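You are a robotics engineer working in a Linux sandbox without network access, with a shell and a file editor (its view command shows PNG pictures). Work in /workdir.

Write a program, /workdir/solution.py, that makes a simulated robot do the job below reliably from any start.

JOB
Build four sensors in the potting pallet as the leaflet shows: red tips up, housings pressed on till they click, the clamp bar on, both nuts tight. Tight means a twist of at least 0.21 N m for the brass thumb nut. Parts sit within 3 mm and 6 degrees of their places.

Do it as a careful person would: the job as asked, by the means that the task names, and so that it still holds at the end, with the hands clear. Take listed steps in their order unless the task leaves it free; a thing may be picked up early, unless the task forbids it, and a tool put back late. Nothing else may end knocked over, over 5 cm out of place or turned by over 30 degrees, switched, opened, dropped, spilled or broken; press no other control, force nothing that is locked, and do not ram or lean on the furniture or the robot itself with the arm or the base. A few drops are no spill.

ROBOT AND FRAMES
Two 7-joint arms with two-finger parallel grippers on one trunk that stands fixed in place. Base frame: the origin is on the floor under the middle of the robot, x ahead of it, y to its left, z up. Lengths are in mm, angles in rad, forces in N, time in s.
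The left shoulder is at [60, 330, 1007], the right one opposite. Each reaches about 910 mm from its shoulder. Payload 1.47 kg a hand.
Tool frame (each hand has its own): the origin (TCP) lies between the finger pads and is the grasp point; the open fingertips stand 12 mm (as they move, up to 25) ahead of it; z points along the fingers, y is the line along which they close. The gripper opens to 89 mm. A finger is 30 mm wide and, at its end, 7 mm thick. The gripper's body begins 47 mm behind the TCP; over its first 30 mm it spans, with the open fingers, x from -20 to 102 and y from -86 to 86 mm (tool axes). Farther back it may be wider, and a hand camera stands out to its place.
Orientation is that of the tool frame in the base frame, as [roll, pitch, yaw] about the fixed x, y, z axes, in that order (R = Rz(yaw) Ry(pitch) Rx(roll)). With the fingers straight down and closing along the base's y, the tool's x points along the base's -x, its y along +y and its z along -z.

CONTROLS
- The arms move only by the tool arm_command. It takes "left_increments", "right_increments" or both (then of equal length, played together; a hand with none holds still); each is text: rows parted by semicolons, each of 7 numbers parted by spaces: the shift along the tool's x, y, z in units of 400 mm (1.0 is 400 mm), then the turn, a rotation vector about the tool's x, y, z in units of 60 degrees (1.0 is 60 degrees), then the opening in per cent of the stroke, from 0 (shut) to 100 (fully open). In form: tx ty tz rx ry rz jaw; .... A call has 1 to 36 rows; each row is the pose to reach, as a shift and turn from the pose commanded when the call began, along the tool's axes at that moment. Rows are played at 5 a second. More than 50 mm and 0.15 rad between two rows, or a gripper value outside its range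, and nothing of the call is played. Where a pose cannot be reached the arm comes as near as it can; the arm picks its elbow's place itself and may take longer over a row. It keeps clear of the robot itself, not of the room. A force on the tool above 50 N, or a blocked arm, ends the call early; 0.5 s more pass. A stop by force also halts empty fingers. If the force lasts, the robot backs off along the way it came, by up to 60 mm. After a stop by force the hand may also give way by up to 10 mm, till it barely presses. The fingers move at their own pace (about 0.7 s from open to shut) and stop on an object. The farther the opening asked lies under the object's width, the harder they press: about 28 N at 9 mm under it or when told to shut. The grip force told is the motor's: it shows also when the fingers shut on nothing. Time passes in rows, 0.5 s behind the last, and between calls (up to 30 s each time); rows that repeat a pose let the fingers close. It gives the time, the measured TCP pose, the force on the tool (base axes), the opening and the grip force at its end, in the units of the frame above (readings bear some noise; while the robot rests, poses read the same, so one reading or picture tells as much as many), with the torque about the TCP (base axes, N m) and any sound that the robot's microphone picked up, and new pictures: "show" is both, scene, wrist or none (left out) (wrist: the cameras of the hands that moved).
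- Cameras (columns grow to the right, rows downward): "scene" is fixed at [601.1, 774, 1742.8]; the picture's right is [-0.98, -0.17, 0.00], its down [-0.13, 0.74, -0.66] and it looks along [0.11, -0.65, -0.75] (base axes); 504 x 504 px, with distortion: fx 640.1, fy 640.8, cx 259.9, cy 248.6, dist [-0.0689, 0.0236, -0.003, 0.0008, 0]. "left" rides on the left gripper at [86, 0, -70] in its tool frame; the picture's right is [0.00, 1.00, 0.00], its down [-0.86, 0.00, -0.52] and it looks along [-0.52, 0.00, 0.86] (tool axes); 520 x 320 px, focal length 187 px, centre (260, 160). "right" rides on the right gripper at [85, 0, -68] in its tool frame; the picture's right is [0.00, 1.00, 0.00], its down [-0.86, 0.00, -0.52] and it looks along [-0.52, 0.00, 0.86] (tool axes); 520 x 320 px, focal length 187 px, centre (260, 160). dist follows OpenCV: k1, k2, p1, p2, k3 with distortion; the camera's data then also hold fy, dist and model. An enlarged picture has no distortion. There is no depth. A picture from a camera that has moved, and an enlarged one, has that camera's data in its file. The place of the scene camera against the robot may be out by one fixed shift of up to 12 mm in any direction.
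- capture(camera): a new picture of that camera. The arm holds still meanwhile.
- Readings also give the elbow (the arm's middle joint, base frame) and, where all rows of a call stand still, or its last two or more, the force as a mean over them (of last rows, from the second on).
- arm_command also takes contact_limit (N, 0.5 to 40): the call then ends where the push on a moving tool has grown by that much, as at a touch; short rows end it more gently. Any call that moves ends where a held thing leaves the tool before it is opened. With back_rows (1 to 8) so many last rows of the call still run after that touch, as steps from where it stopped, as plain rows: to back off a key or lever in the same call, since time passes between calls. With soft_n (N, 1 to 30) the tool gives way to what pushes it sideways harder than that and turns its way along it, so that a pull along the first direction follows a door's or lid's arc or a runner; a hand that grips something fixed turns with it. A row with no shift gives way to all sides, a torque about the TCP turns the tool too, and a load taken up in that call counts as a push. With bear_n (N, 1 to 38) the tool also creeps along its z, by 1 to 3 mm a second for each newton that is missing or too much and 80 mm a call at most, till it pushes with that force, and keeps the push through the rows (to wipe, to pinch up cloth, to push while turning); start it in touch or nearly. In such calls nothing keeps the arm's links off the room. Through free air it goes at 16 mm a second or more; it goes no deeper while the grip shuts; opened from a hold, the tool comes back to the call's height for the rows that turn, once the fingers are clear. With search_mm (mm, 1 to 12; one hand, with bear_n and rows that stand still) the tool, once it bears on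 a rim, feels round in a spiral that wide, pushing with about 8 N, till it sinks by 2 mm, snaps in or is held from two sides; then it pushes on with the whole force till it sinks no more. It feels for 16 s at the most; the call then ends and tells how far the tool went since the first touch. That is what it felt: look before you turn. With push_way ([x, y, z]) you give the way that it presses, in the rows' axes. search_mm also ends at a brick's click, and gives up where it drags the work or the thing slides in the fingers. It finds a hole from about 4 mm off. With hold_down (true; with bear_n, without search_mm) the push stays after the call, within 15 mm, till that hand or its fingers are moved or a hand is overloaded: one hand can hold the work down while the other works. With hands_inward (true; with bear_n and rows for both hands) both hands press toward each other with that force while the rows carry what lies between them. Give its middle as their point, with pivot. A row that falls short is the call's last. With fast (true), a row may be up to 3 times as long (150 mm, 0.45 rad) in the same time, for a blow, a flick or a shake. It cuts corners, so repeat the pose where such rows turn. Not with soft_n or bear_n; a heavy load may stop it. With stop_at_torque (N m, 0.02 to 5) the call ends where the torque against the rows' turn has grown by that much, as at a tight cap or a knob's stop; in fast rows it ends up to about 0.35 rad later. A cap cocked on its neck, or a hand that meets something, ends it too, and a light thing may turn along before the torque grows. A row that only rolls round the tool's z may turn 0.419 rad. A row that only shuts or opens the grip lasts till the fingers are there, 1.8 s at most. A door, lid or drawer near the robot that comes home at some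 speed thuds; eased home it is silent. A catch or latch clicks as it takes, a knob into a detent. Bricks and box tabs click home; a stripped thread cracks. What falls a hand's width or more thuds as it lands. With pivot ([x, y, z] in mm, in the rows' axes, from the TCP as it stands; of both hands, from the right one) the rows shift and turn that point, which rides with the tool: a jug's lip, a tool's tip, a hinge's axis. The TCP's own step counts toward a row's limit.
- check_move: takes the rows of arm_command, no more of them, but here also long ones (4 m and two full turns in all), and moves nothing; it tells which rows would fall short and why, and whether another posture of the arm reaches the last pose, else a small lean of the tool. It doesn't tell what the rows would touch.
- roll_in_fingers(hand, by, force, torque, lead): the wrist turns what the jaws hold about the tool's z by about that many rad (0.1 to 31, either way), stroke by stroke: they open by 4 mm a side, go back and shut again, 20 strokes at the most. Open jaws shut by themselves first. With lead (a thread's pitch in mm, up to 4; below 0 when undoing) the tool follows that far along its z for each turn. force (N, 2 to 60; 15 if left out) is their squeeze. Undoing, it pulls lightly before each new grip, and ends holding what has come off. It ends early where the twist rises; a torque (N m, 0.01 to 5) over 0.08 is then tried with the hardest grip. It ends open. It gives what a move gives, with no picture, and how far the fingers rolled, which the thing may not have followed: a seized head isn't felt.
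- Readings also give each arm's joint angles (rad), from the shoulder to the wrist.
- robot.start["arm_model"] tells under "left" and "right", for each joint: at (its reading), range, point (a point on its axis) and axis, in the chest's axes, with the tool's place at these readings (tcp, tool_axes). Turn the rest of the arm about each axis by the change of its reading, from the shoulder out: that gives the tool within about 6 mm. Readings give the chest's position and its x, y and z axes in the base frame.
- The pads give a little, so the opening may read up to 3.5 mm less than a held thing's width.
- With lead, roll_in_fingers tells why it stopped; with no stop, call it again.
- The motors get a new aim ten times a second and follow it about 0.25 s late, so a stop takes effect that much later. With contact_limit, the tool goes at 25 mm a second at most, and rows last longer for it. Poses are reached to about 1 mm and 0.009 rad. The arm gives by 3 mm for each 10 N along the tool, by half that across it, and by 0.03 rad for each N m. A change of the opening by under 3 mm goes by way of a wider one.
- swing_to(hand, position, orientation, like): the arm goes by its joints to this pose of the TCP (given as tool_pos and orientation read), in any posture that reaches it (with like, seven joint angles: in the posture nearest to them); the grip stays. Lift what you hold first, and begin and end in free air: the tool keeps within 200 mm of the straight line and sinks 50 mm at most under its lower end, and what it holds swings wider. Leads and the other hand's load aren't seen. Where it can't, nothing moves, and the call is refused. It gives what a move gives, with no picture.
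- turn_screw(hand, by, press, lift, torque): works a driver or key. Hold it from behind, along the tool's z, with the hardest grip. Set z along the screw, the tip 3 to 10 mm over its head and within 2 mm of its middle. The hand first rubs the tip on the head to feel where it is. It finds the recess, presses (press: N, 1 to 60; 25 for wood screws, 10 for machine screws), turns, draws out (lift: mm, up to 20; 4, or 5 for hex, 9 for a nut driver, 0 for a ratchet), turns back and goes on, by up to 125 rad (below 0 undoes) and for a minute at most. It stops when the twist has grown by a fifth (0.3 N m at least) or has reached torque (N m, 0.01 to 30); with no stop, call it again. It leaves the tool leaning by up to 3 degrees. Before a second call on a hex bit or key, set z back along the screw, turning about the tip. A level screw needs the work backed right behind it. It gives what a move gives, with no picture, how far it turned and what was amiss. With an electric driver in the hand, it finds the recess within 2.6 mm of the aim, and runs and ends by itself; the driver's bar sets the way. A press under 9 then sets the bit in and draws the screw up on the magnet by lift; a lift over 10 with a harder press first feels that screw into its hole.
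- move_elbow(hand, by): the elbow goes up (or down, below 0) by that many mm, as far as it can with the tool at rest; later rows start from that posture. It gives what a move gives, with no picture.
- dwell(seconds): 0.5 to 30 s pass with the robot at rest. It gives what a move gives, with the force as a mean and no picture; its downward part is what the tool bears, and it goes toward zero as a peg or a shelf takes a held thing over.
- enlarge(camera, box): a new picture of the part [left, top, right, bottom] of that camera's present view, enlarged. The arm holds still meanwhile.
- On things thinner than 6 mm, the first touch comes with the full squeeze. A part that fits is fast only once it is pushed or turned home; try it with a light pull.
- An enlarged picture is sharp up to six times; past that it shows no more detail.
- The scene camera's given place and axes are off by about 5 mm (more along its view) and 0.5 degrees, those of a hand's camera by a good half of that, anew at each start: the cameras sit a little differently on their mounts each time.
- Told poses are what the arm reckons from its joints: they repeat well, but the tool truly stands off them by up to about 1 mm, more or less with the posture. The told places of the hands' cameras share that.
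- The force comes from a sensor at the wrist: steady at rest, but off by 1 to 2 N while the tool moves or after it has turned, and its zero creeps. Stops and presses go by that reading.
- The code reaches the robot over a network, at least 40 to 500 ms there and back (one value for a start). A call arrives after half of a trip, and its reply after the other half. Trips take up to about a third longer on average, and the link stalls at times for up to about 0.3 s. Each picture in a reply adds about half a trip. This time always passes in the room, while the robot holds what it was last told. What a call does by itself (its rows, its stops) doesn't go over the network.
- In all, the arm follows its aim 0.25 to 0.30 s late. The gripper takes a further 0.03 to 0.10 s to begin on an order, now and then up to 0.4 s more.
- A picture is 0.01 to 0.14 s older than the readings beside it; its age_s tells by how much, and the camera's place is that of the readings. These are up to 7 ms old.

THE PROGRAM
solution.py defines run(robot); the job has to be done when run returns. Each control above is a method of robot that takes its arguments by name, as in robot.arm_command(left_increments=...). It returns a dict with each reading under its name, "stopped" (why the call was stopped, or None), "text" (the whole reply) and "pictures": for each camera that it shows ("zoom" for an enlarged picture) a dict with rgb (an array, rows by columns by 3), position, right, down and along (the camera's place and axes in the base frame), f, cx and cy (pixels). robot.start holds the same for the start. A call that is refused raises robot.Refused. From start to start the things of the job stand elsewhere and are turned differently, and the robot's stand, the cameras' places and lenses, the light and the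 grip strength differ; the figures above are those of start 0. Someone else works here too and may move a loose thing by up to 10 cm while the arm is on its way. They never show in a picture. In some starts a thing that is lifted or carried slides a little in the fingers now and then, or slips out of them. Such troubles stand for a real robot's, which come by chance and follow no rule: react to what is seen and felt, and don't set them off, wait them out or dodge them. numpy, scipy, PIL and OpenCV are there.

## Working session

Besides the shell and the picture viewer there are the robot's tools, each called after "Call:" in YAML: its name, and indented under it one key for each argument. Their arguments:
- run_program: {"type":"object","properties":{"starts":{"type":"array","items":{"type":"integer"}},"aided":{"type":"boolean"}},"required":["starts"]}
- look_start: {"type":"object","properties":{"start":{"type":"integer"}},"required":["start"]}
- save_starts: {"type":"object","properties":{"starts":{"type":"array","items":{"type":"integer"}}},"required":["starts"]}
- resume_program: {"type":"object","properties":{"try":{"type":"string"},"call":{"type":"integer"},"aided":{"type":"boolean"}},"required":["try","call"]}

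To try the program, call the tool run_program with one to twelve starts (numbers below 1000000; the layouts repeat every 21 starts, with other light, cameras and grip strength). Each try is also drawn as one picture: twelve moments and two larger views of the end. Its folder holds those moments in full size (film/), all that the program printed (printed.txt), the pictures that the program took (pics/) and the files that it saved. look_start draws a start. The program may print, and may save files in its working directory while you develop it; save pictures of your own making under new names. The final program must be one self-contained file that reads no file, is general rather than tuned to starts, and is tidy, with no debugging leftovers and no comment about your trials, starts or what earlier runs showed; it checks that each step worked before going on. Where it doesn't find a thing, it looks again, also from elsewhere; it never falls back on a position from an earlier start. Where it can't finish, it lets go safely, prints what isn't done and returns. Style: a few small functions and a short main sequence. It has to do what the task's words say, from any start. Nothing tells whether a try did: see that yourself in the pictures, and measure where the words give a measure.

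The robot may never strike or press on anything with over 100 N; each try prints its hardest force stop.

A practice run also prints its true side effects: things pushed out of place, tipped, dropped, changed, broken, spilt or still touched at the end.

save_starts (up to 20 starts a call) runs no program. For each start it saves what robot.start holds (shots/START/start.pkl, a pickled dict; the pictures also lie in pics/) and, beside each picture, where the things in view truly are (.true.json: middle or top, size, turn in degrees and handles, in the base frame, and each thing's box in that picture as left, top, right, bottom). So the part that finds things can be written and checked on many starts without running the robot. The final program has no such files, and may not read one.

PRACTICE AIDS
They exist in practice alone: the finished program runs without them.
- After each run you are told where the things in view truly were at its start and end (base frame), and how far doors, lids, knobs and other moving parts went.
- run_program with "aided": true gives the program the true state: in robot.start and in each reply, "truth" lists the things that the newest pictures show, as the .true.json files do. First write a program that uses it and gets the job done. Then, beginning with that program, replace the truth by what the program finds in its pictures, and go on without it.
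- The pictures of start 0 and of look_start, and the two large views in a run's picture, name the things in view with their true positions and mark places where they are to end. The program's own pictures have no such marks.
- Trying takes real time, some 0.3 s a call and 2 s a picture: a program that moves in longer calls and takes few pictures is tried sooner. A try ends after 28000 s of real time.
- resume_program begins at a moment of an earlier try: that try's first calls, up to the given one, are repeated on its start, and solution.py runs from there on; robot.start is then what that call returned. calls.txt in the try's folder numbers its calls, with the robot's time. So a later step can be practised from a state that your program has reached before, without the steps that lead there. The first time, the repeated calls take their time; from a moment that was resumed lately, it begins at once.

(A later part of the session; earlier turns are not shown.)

View /workdir/m048.png

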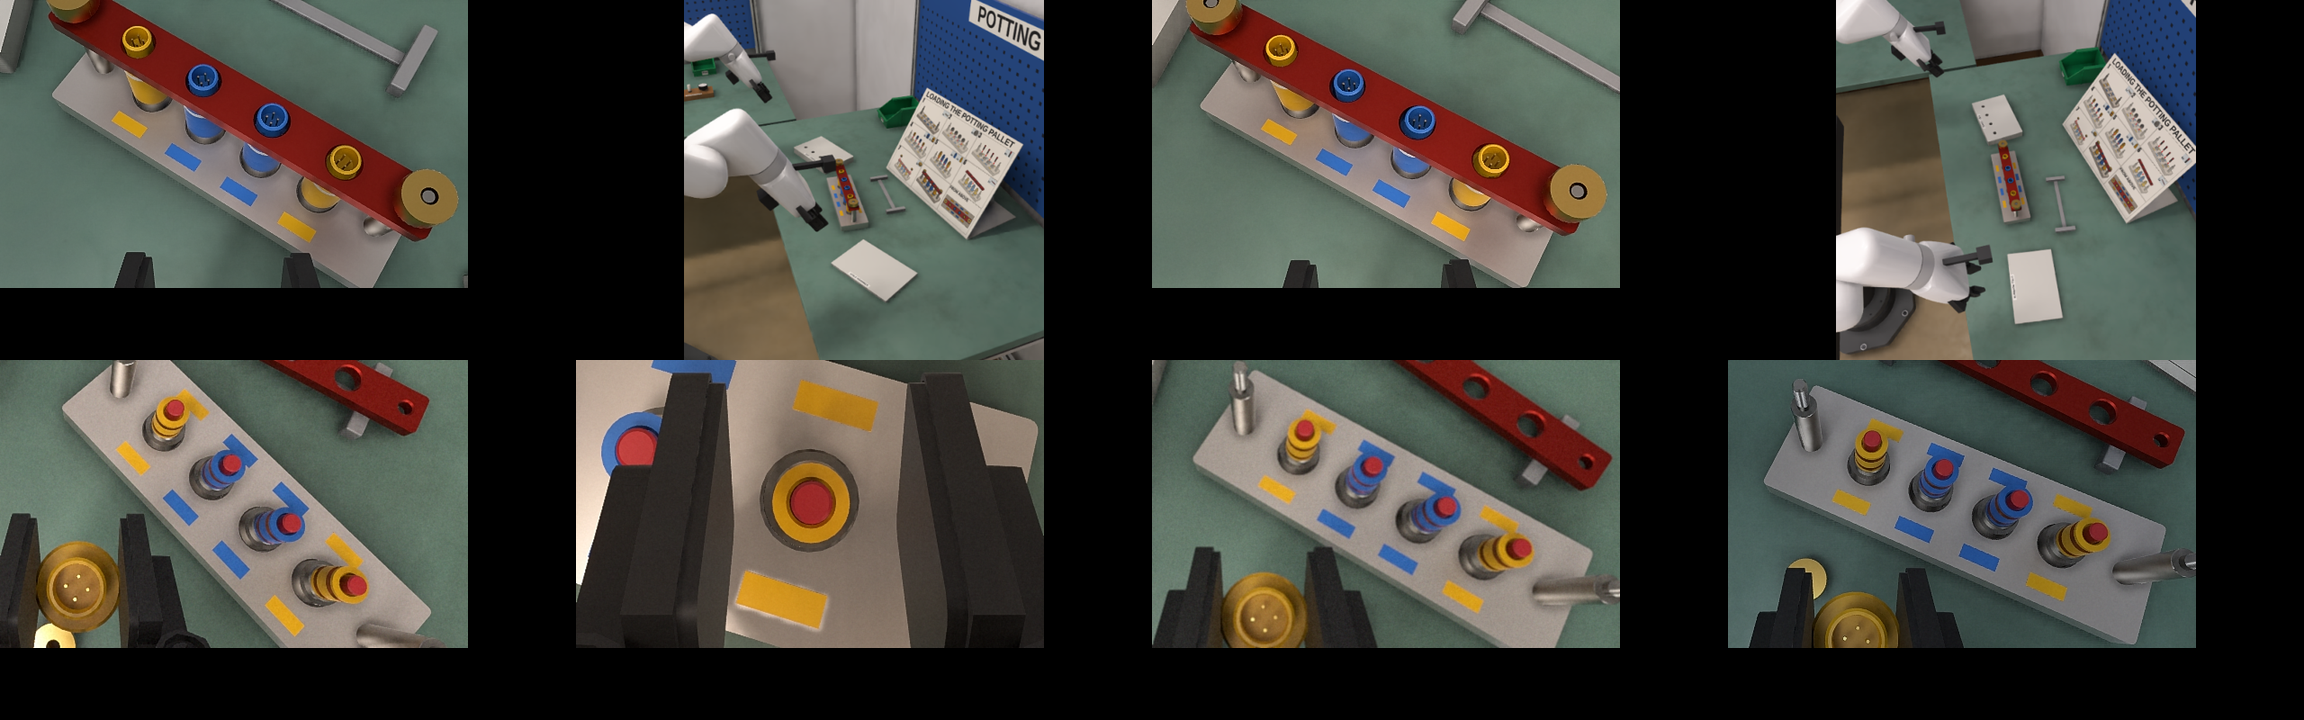

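View /workdir/t59.png

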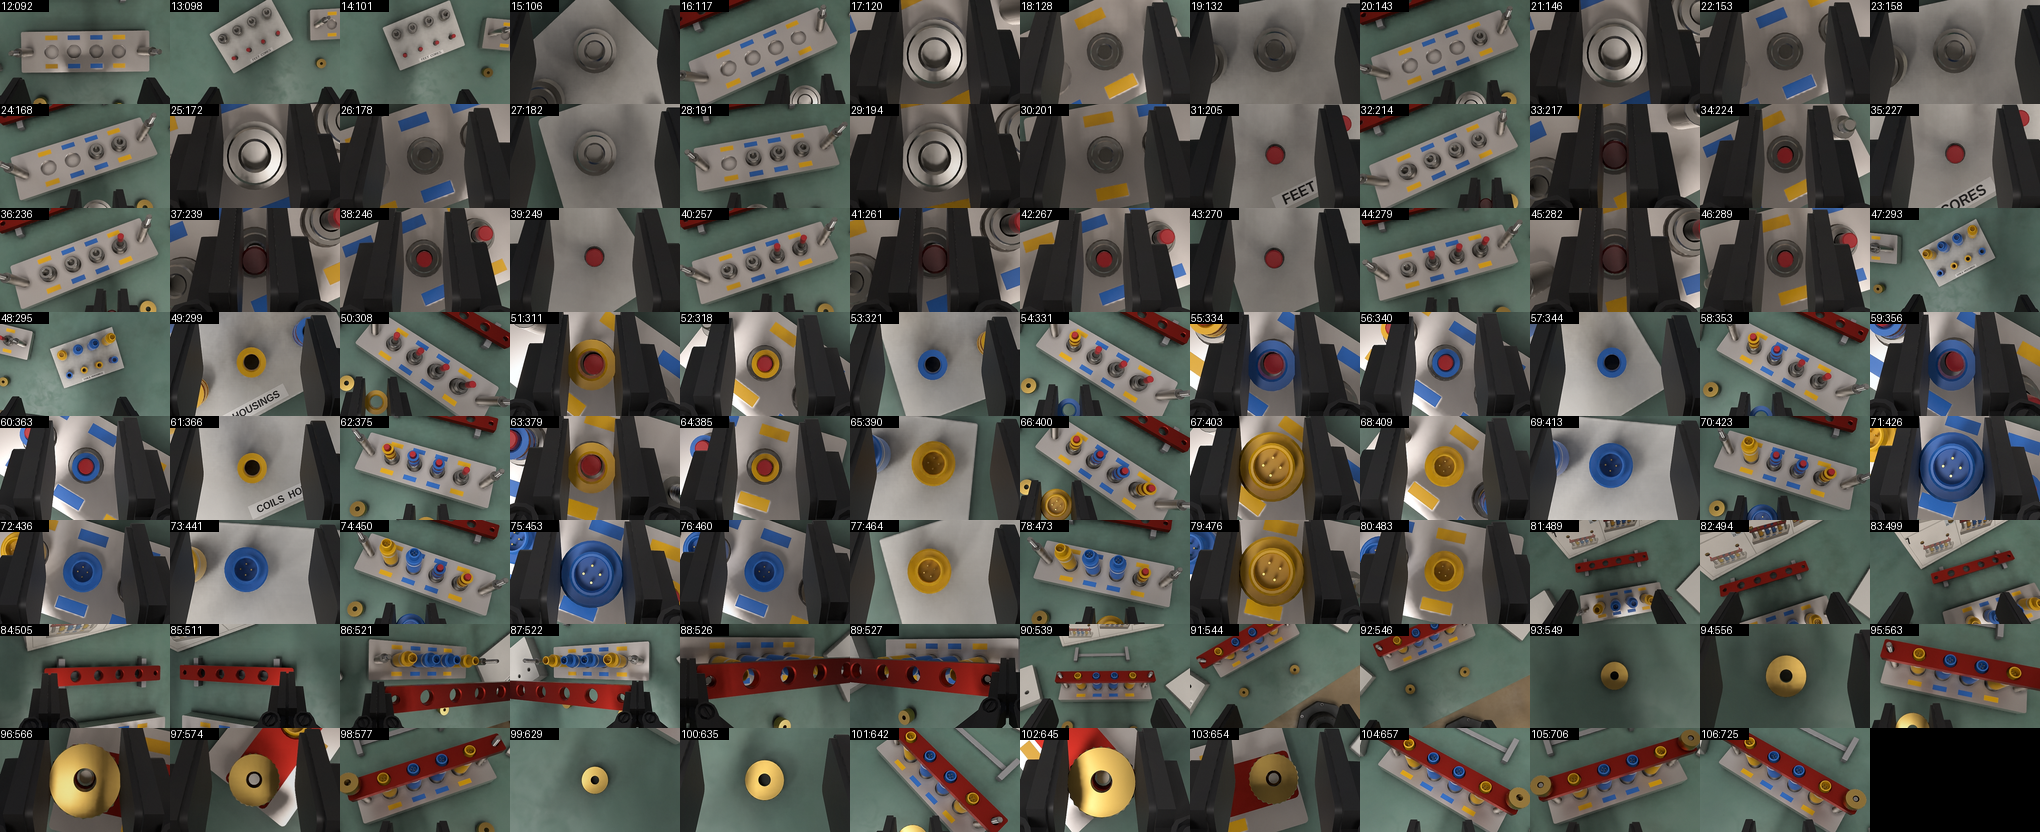

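View /workdir/t60.png

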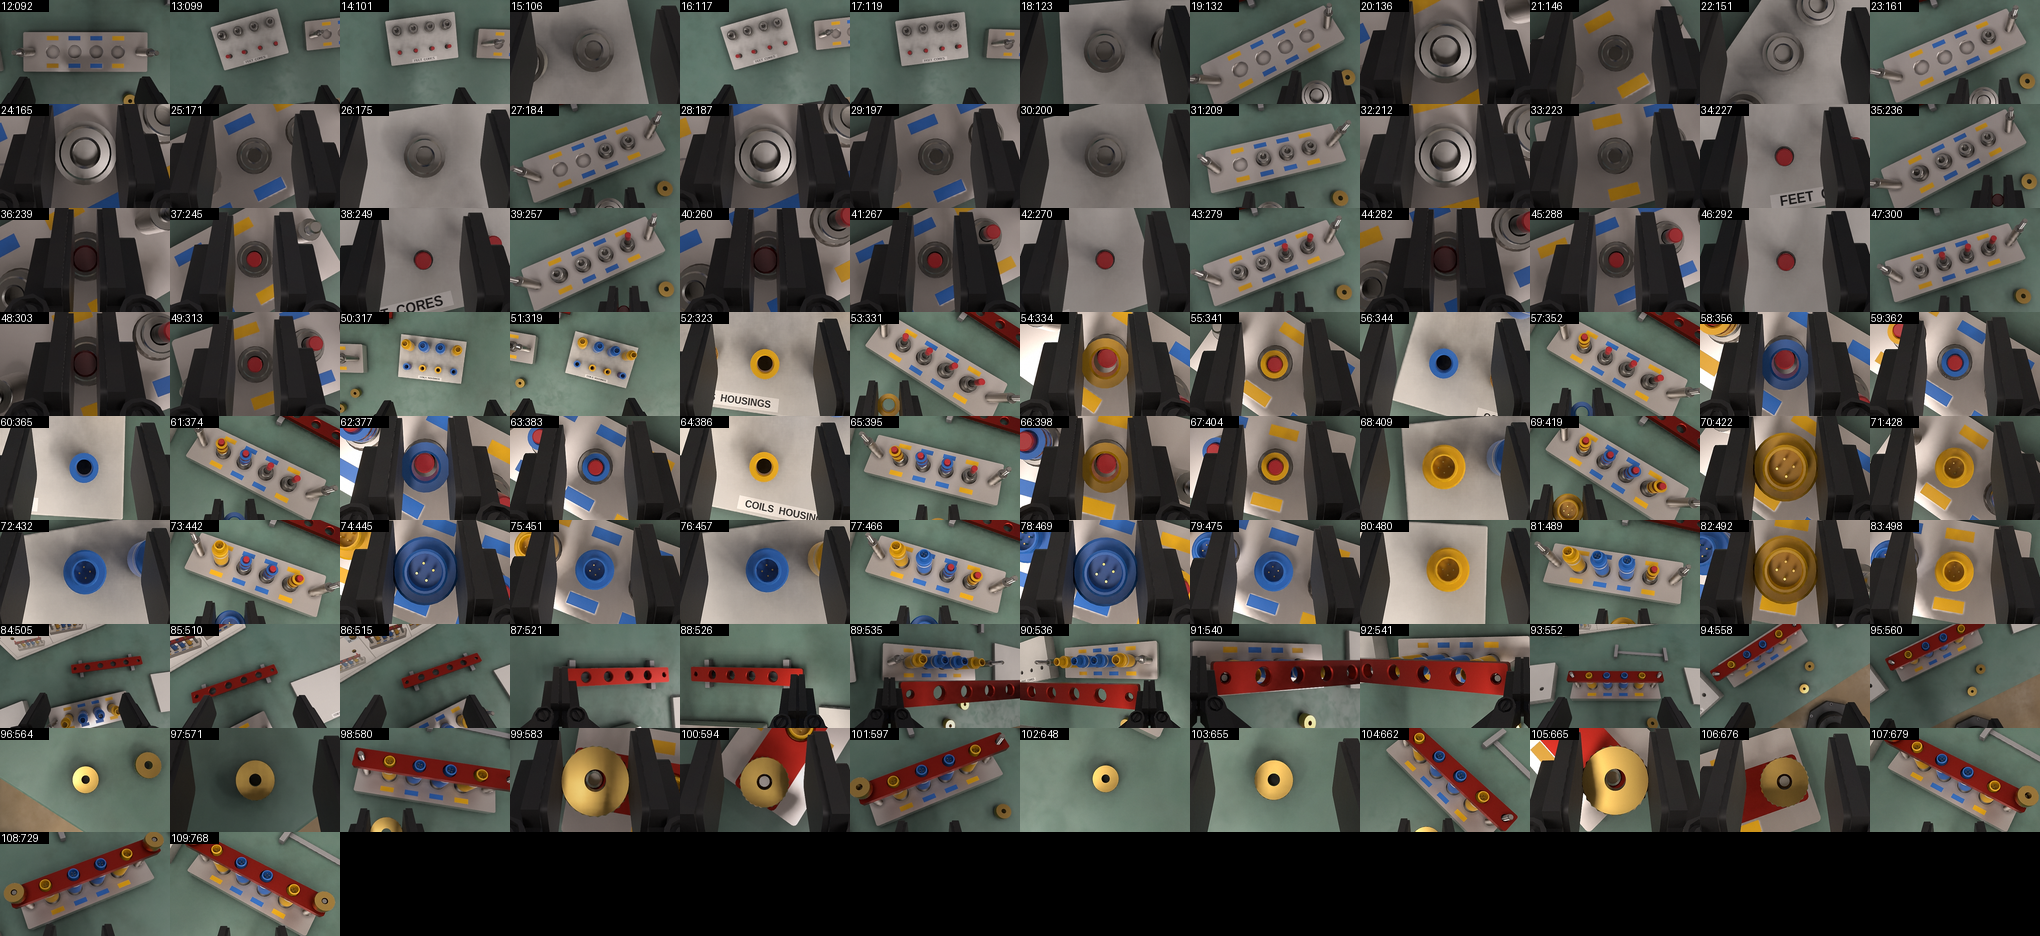

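View /workdir/s3.png

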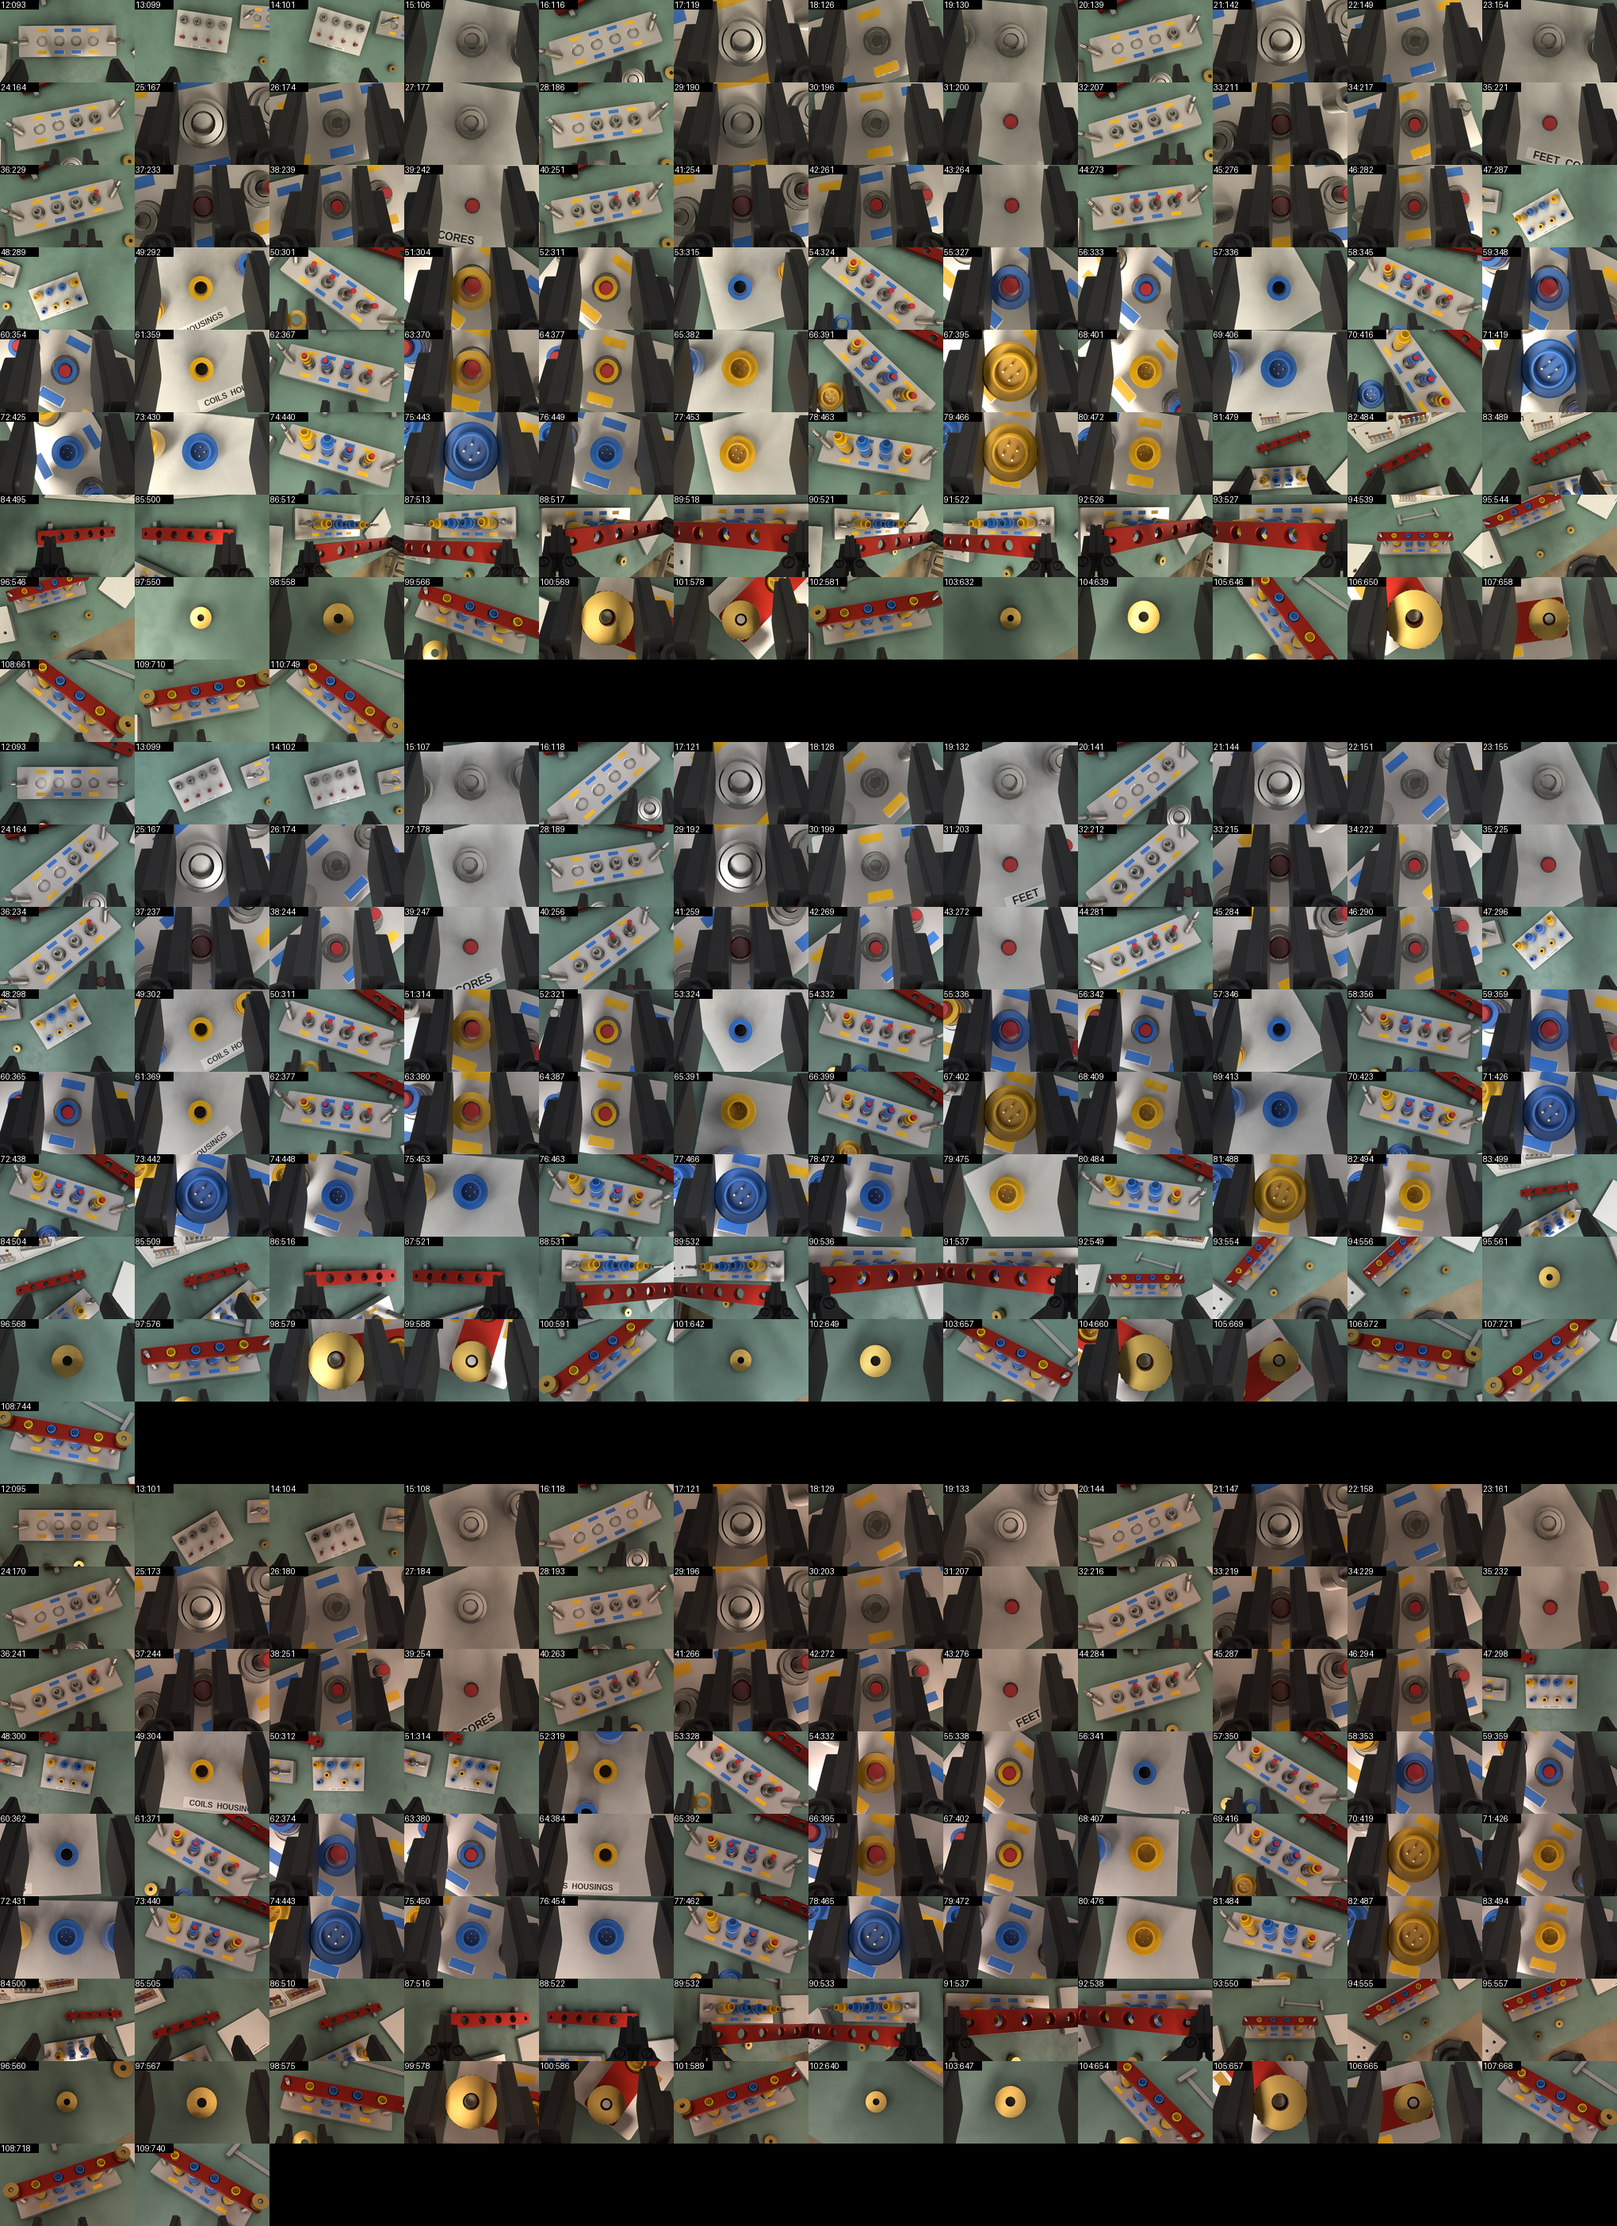

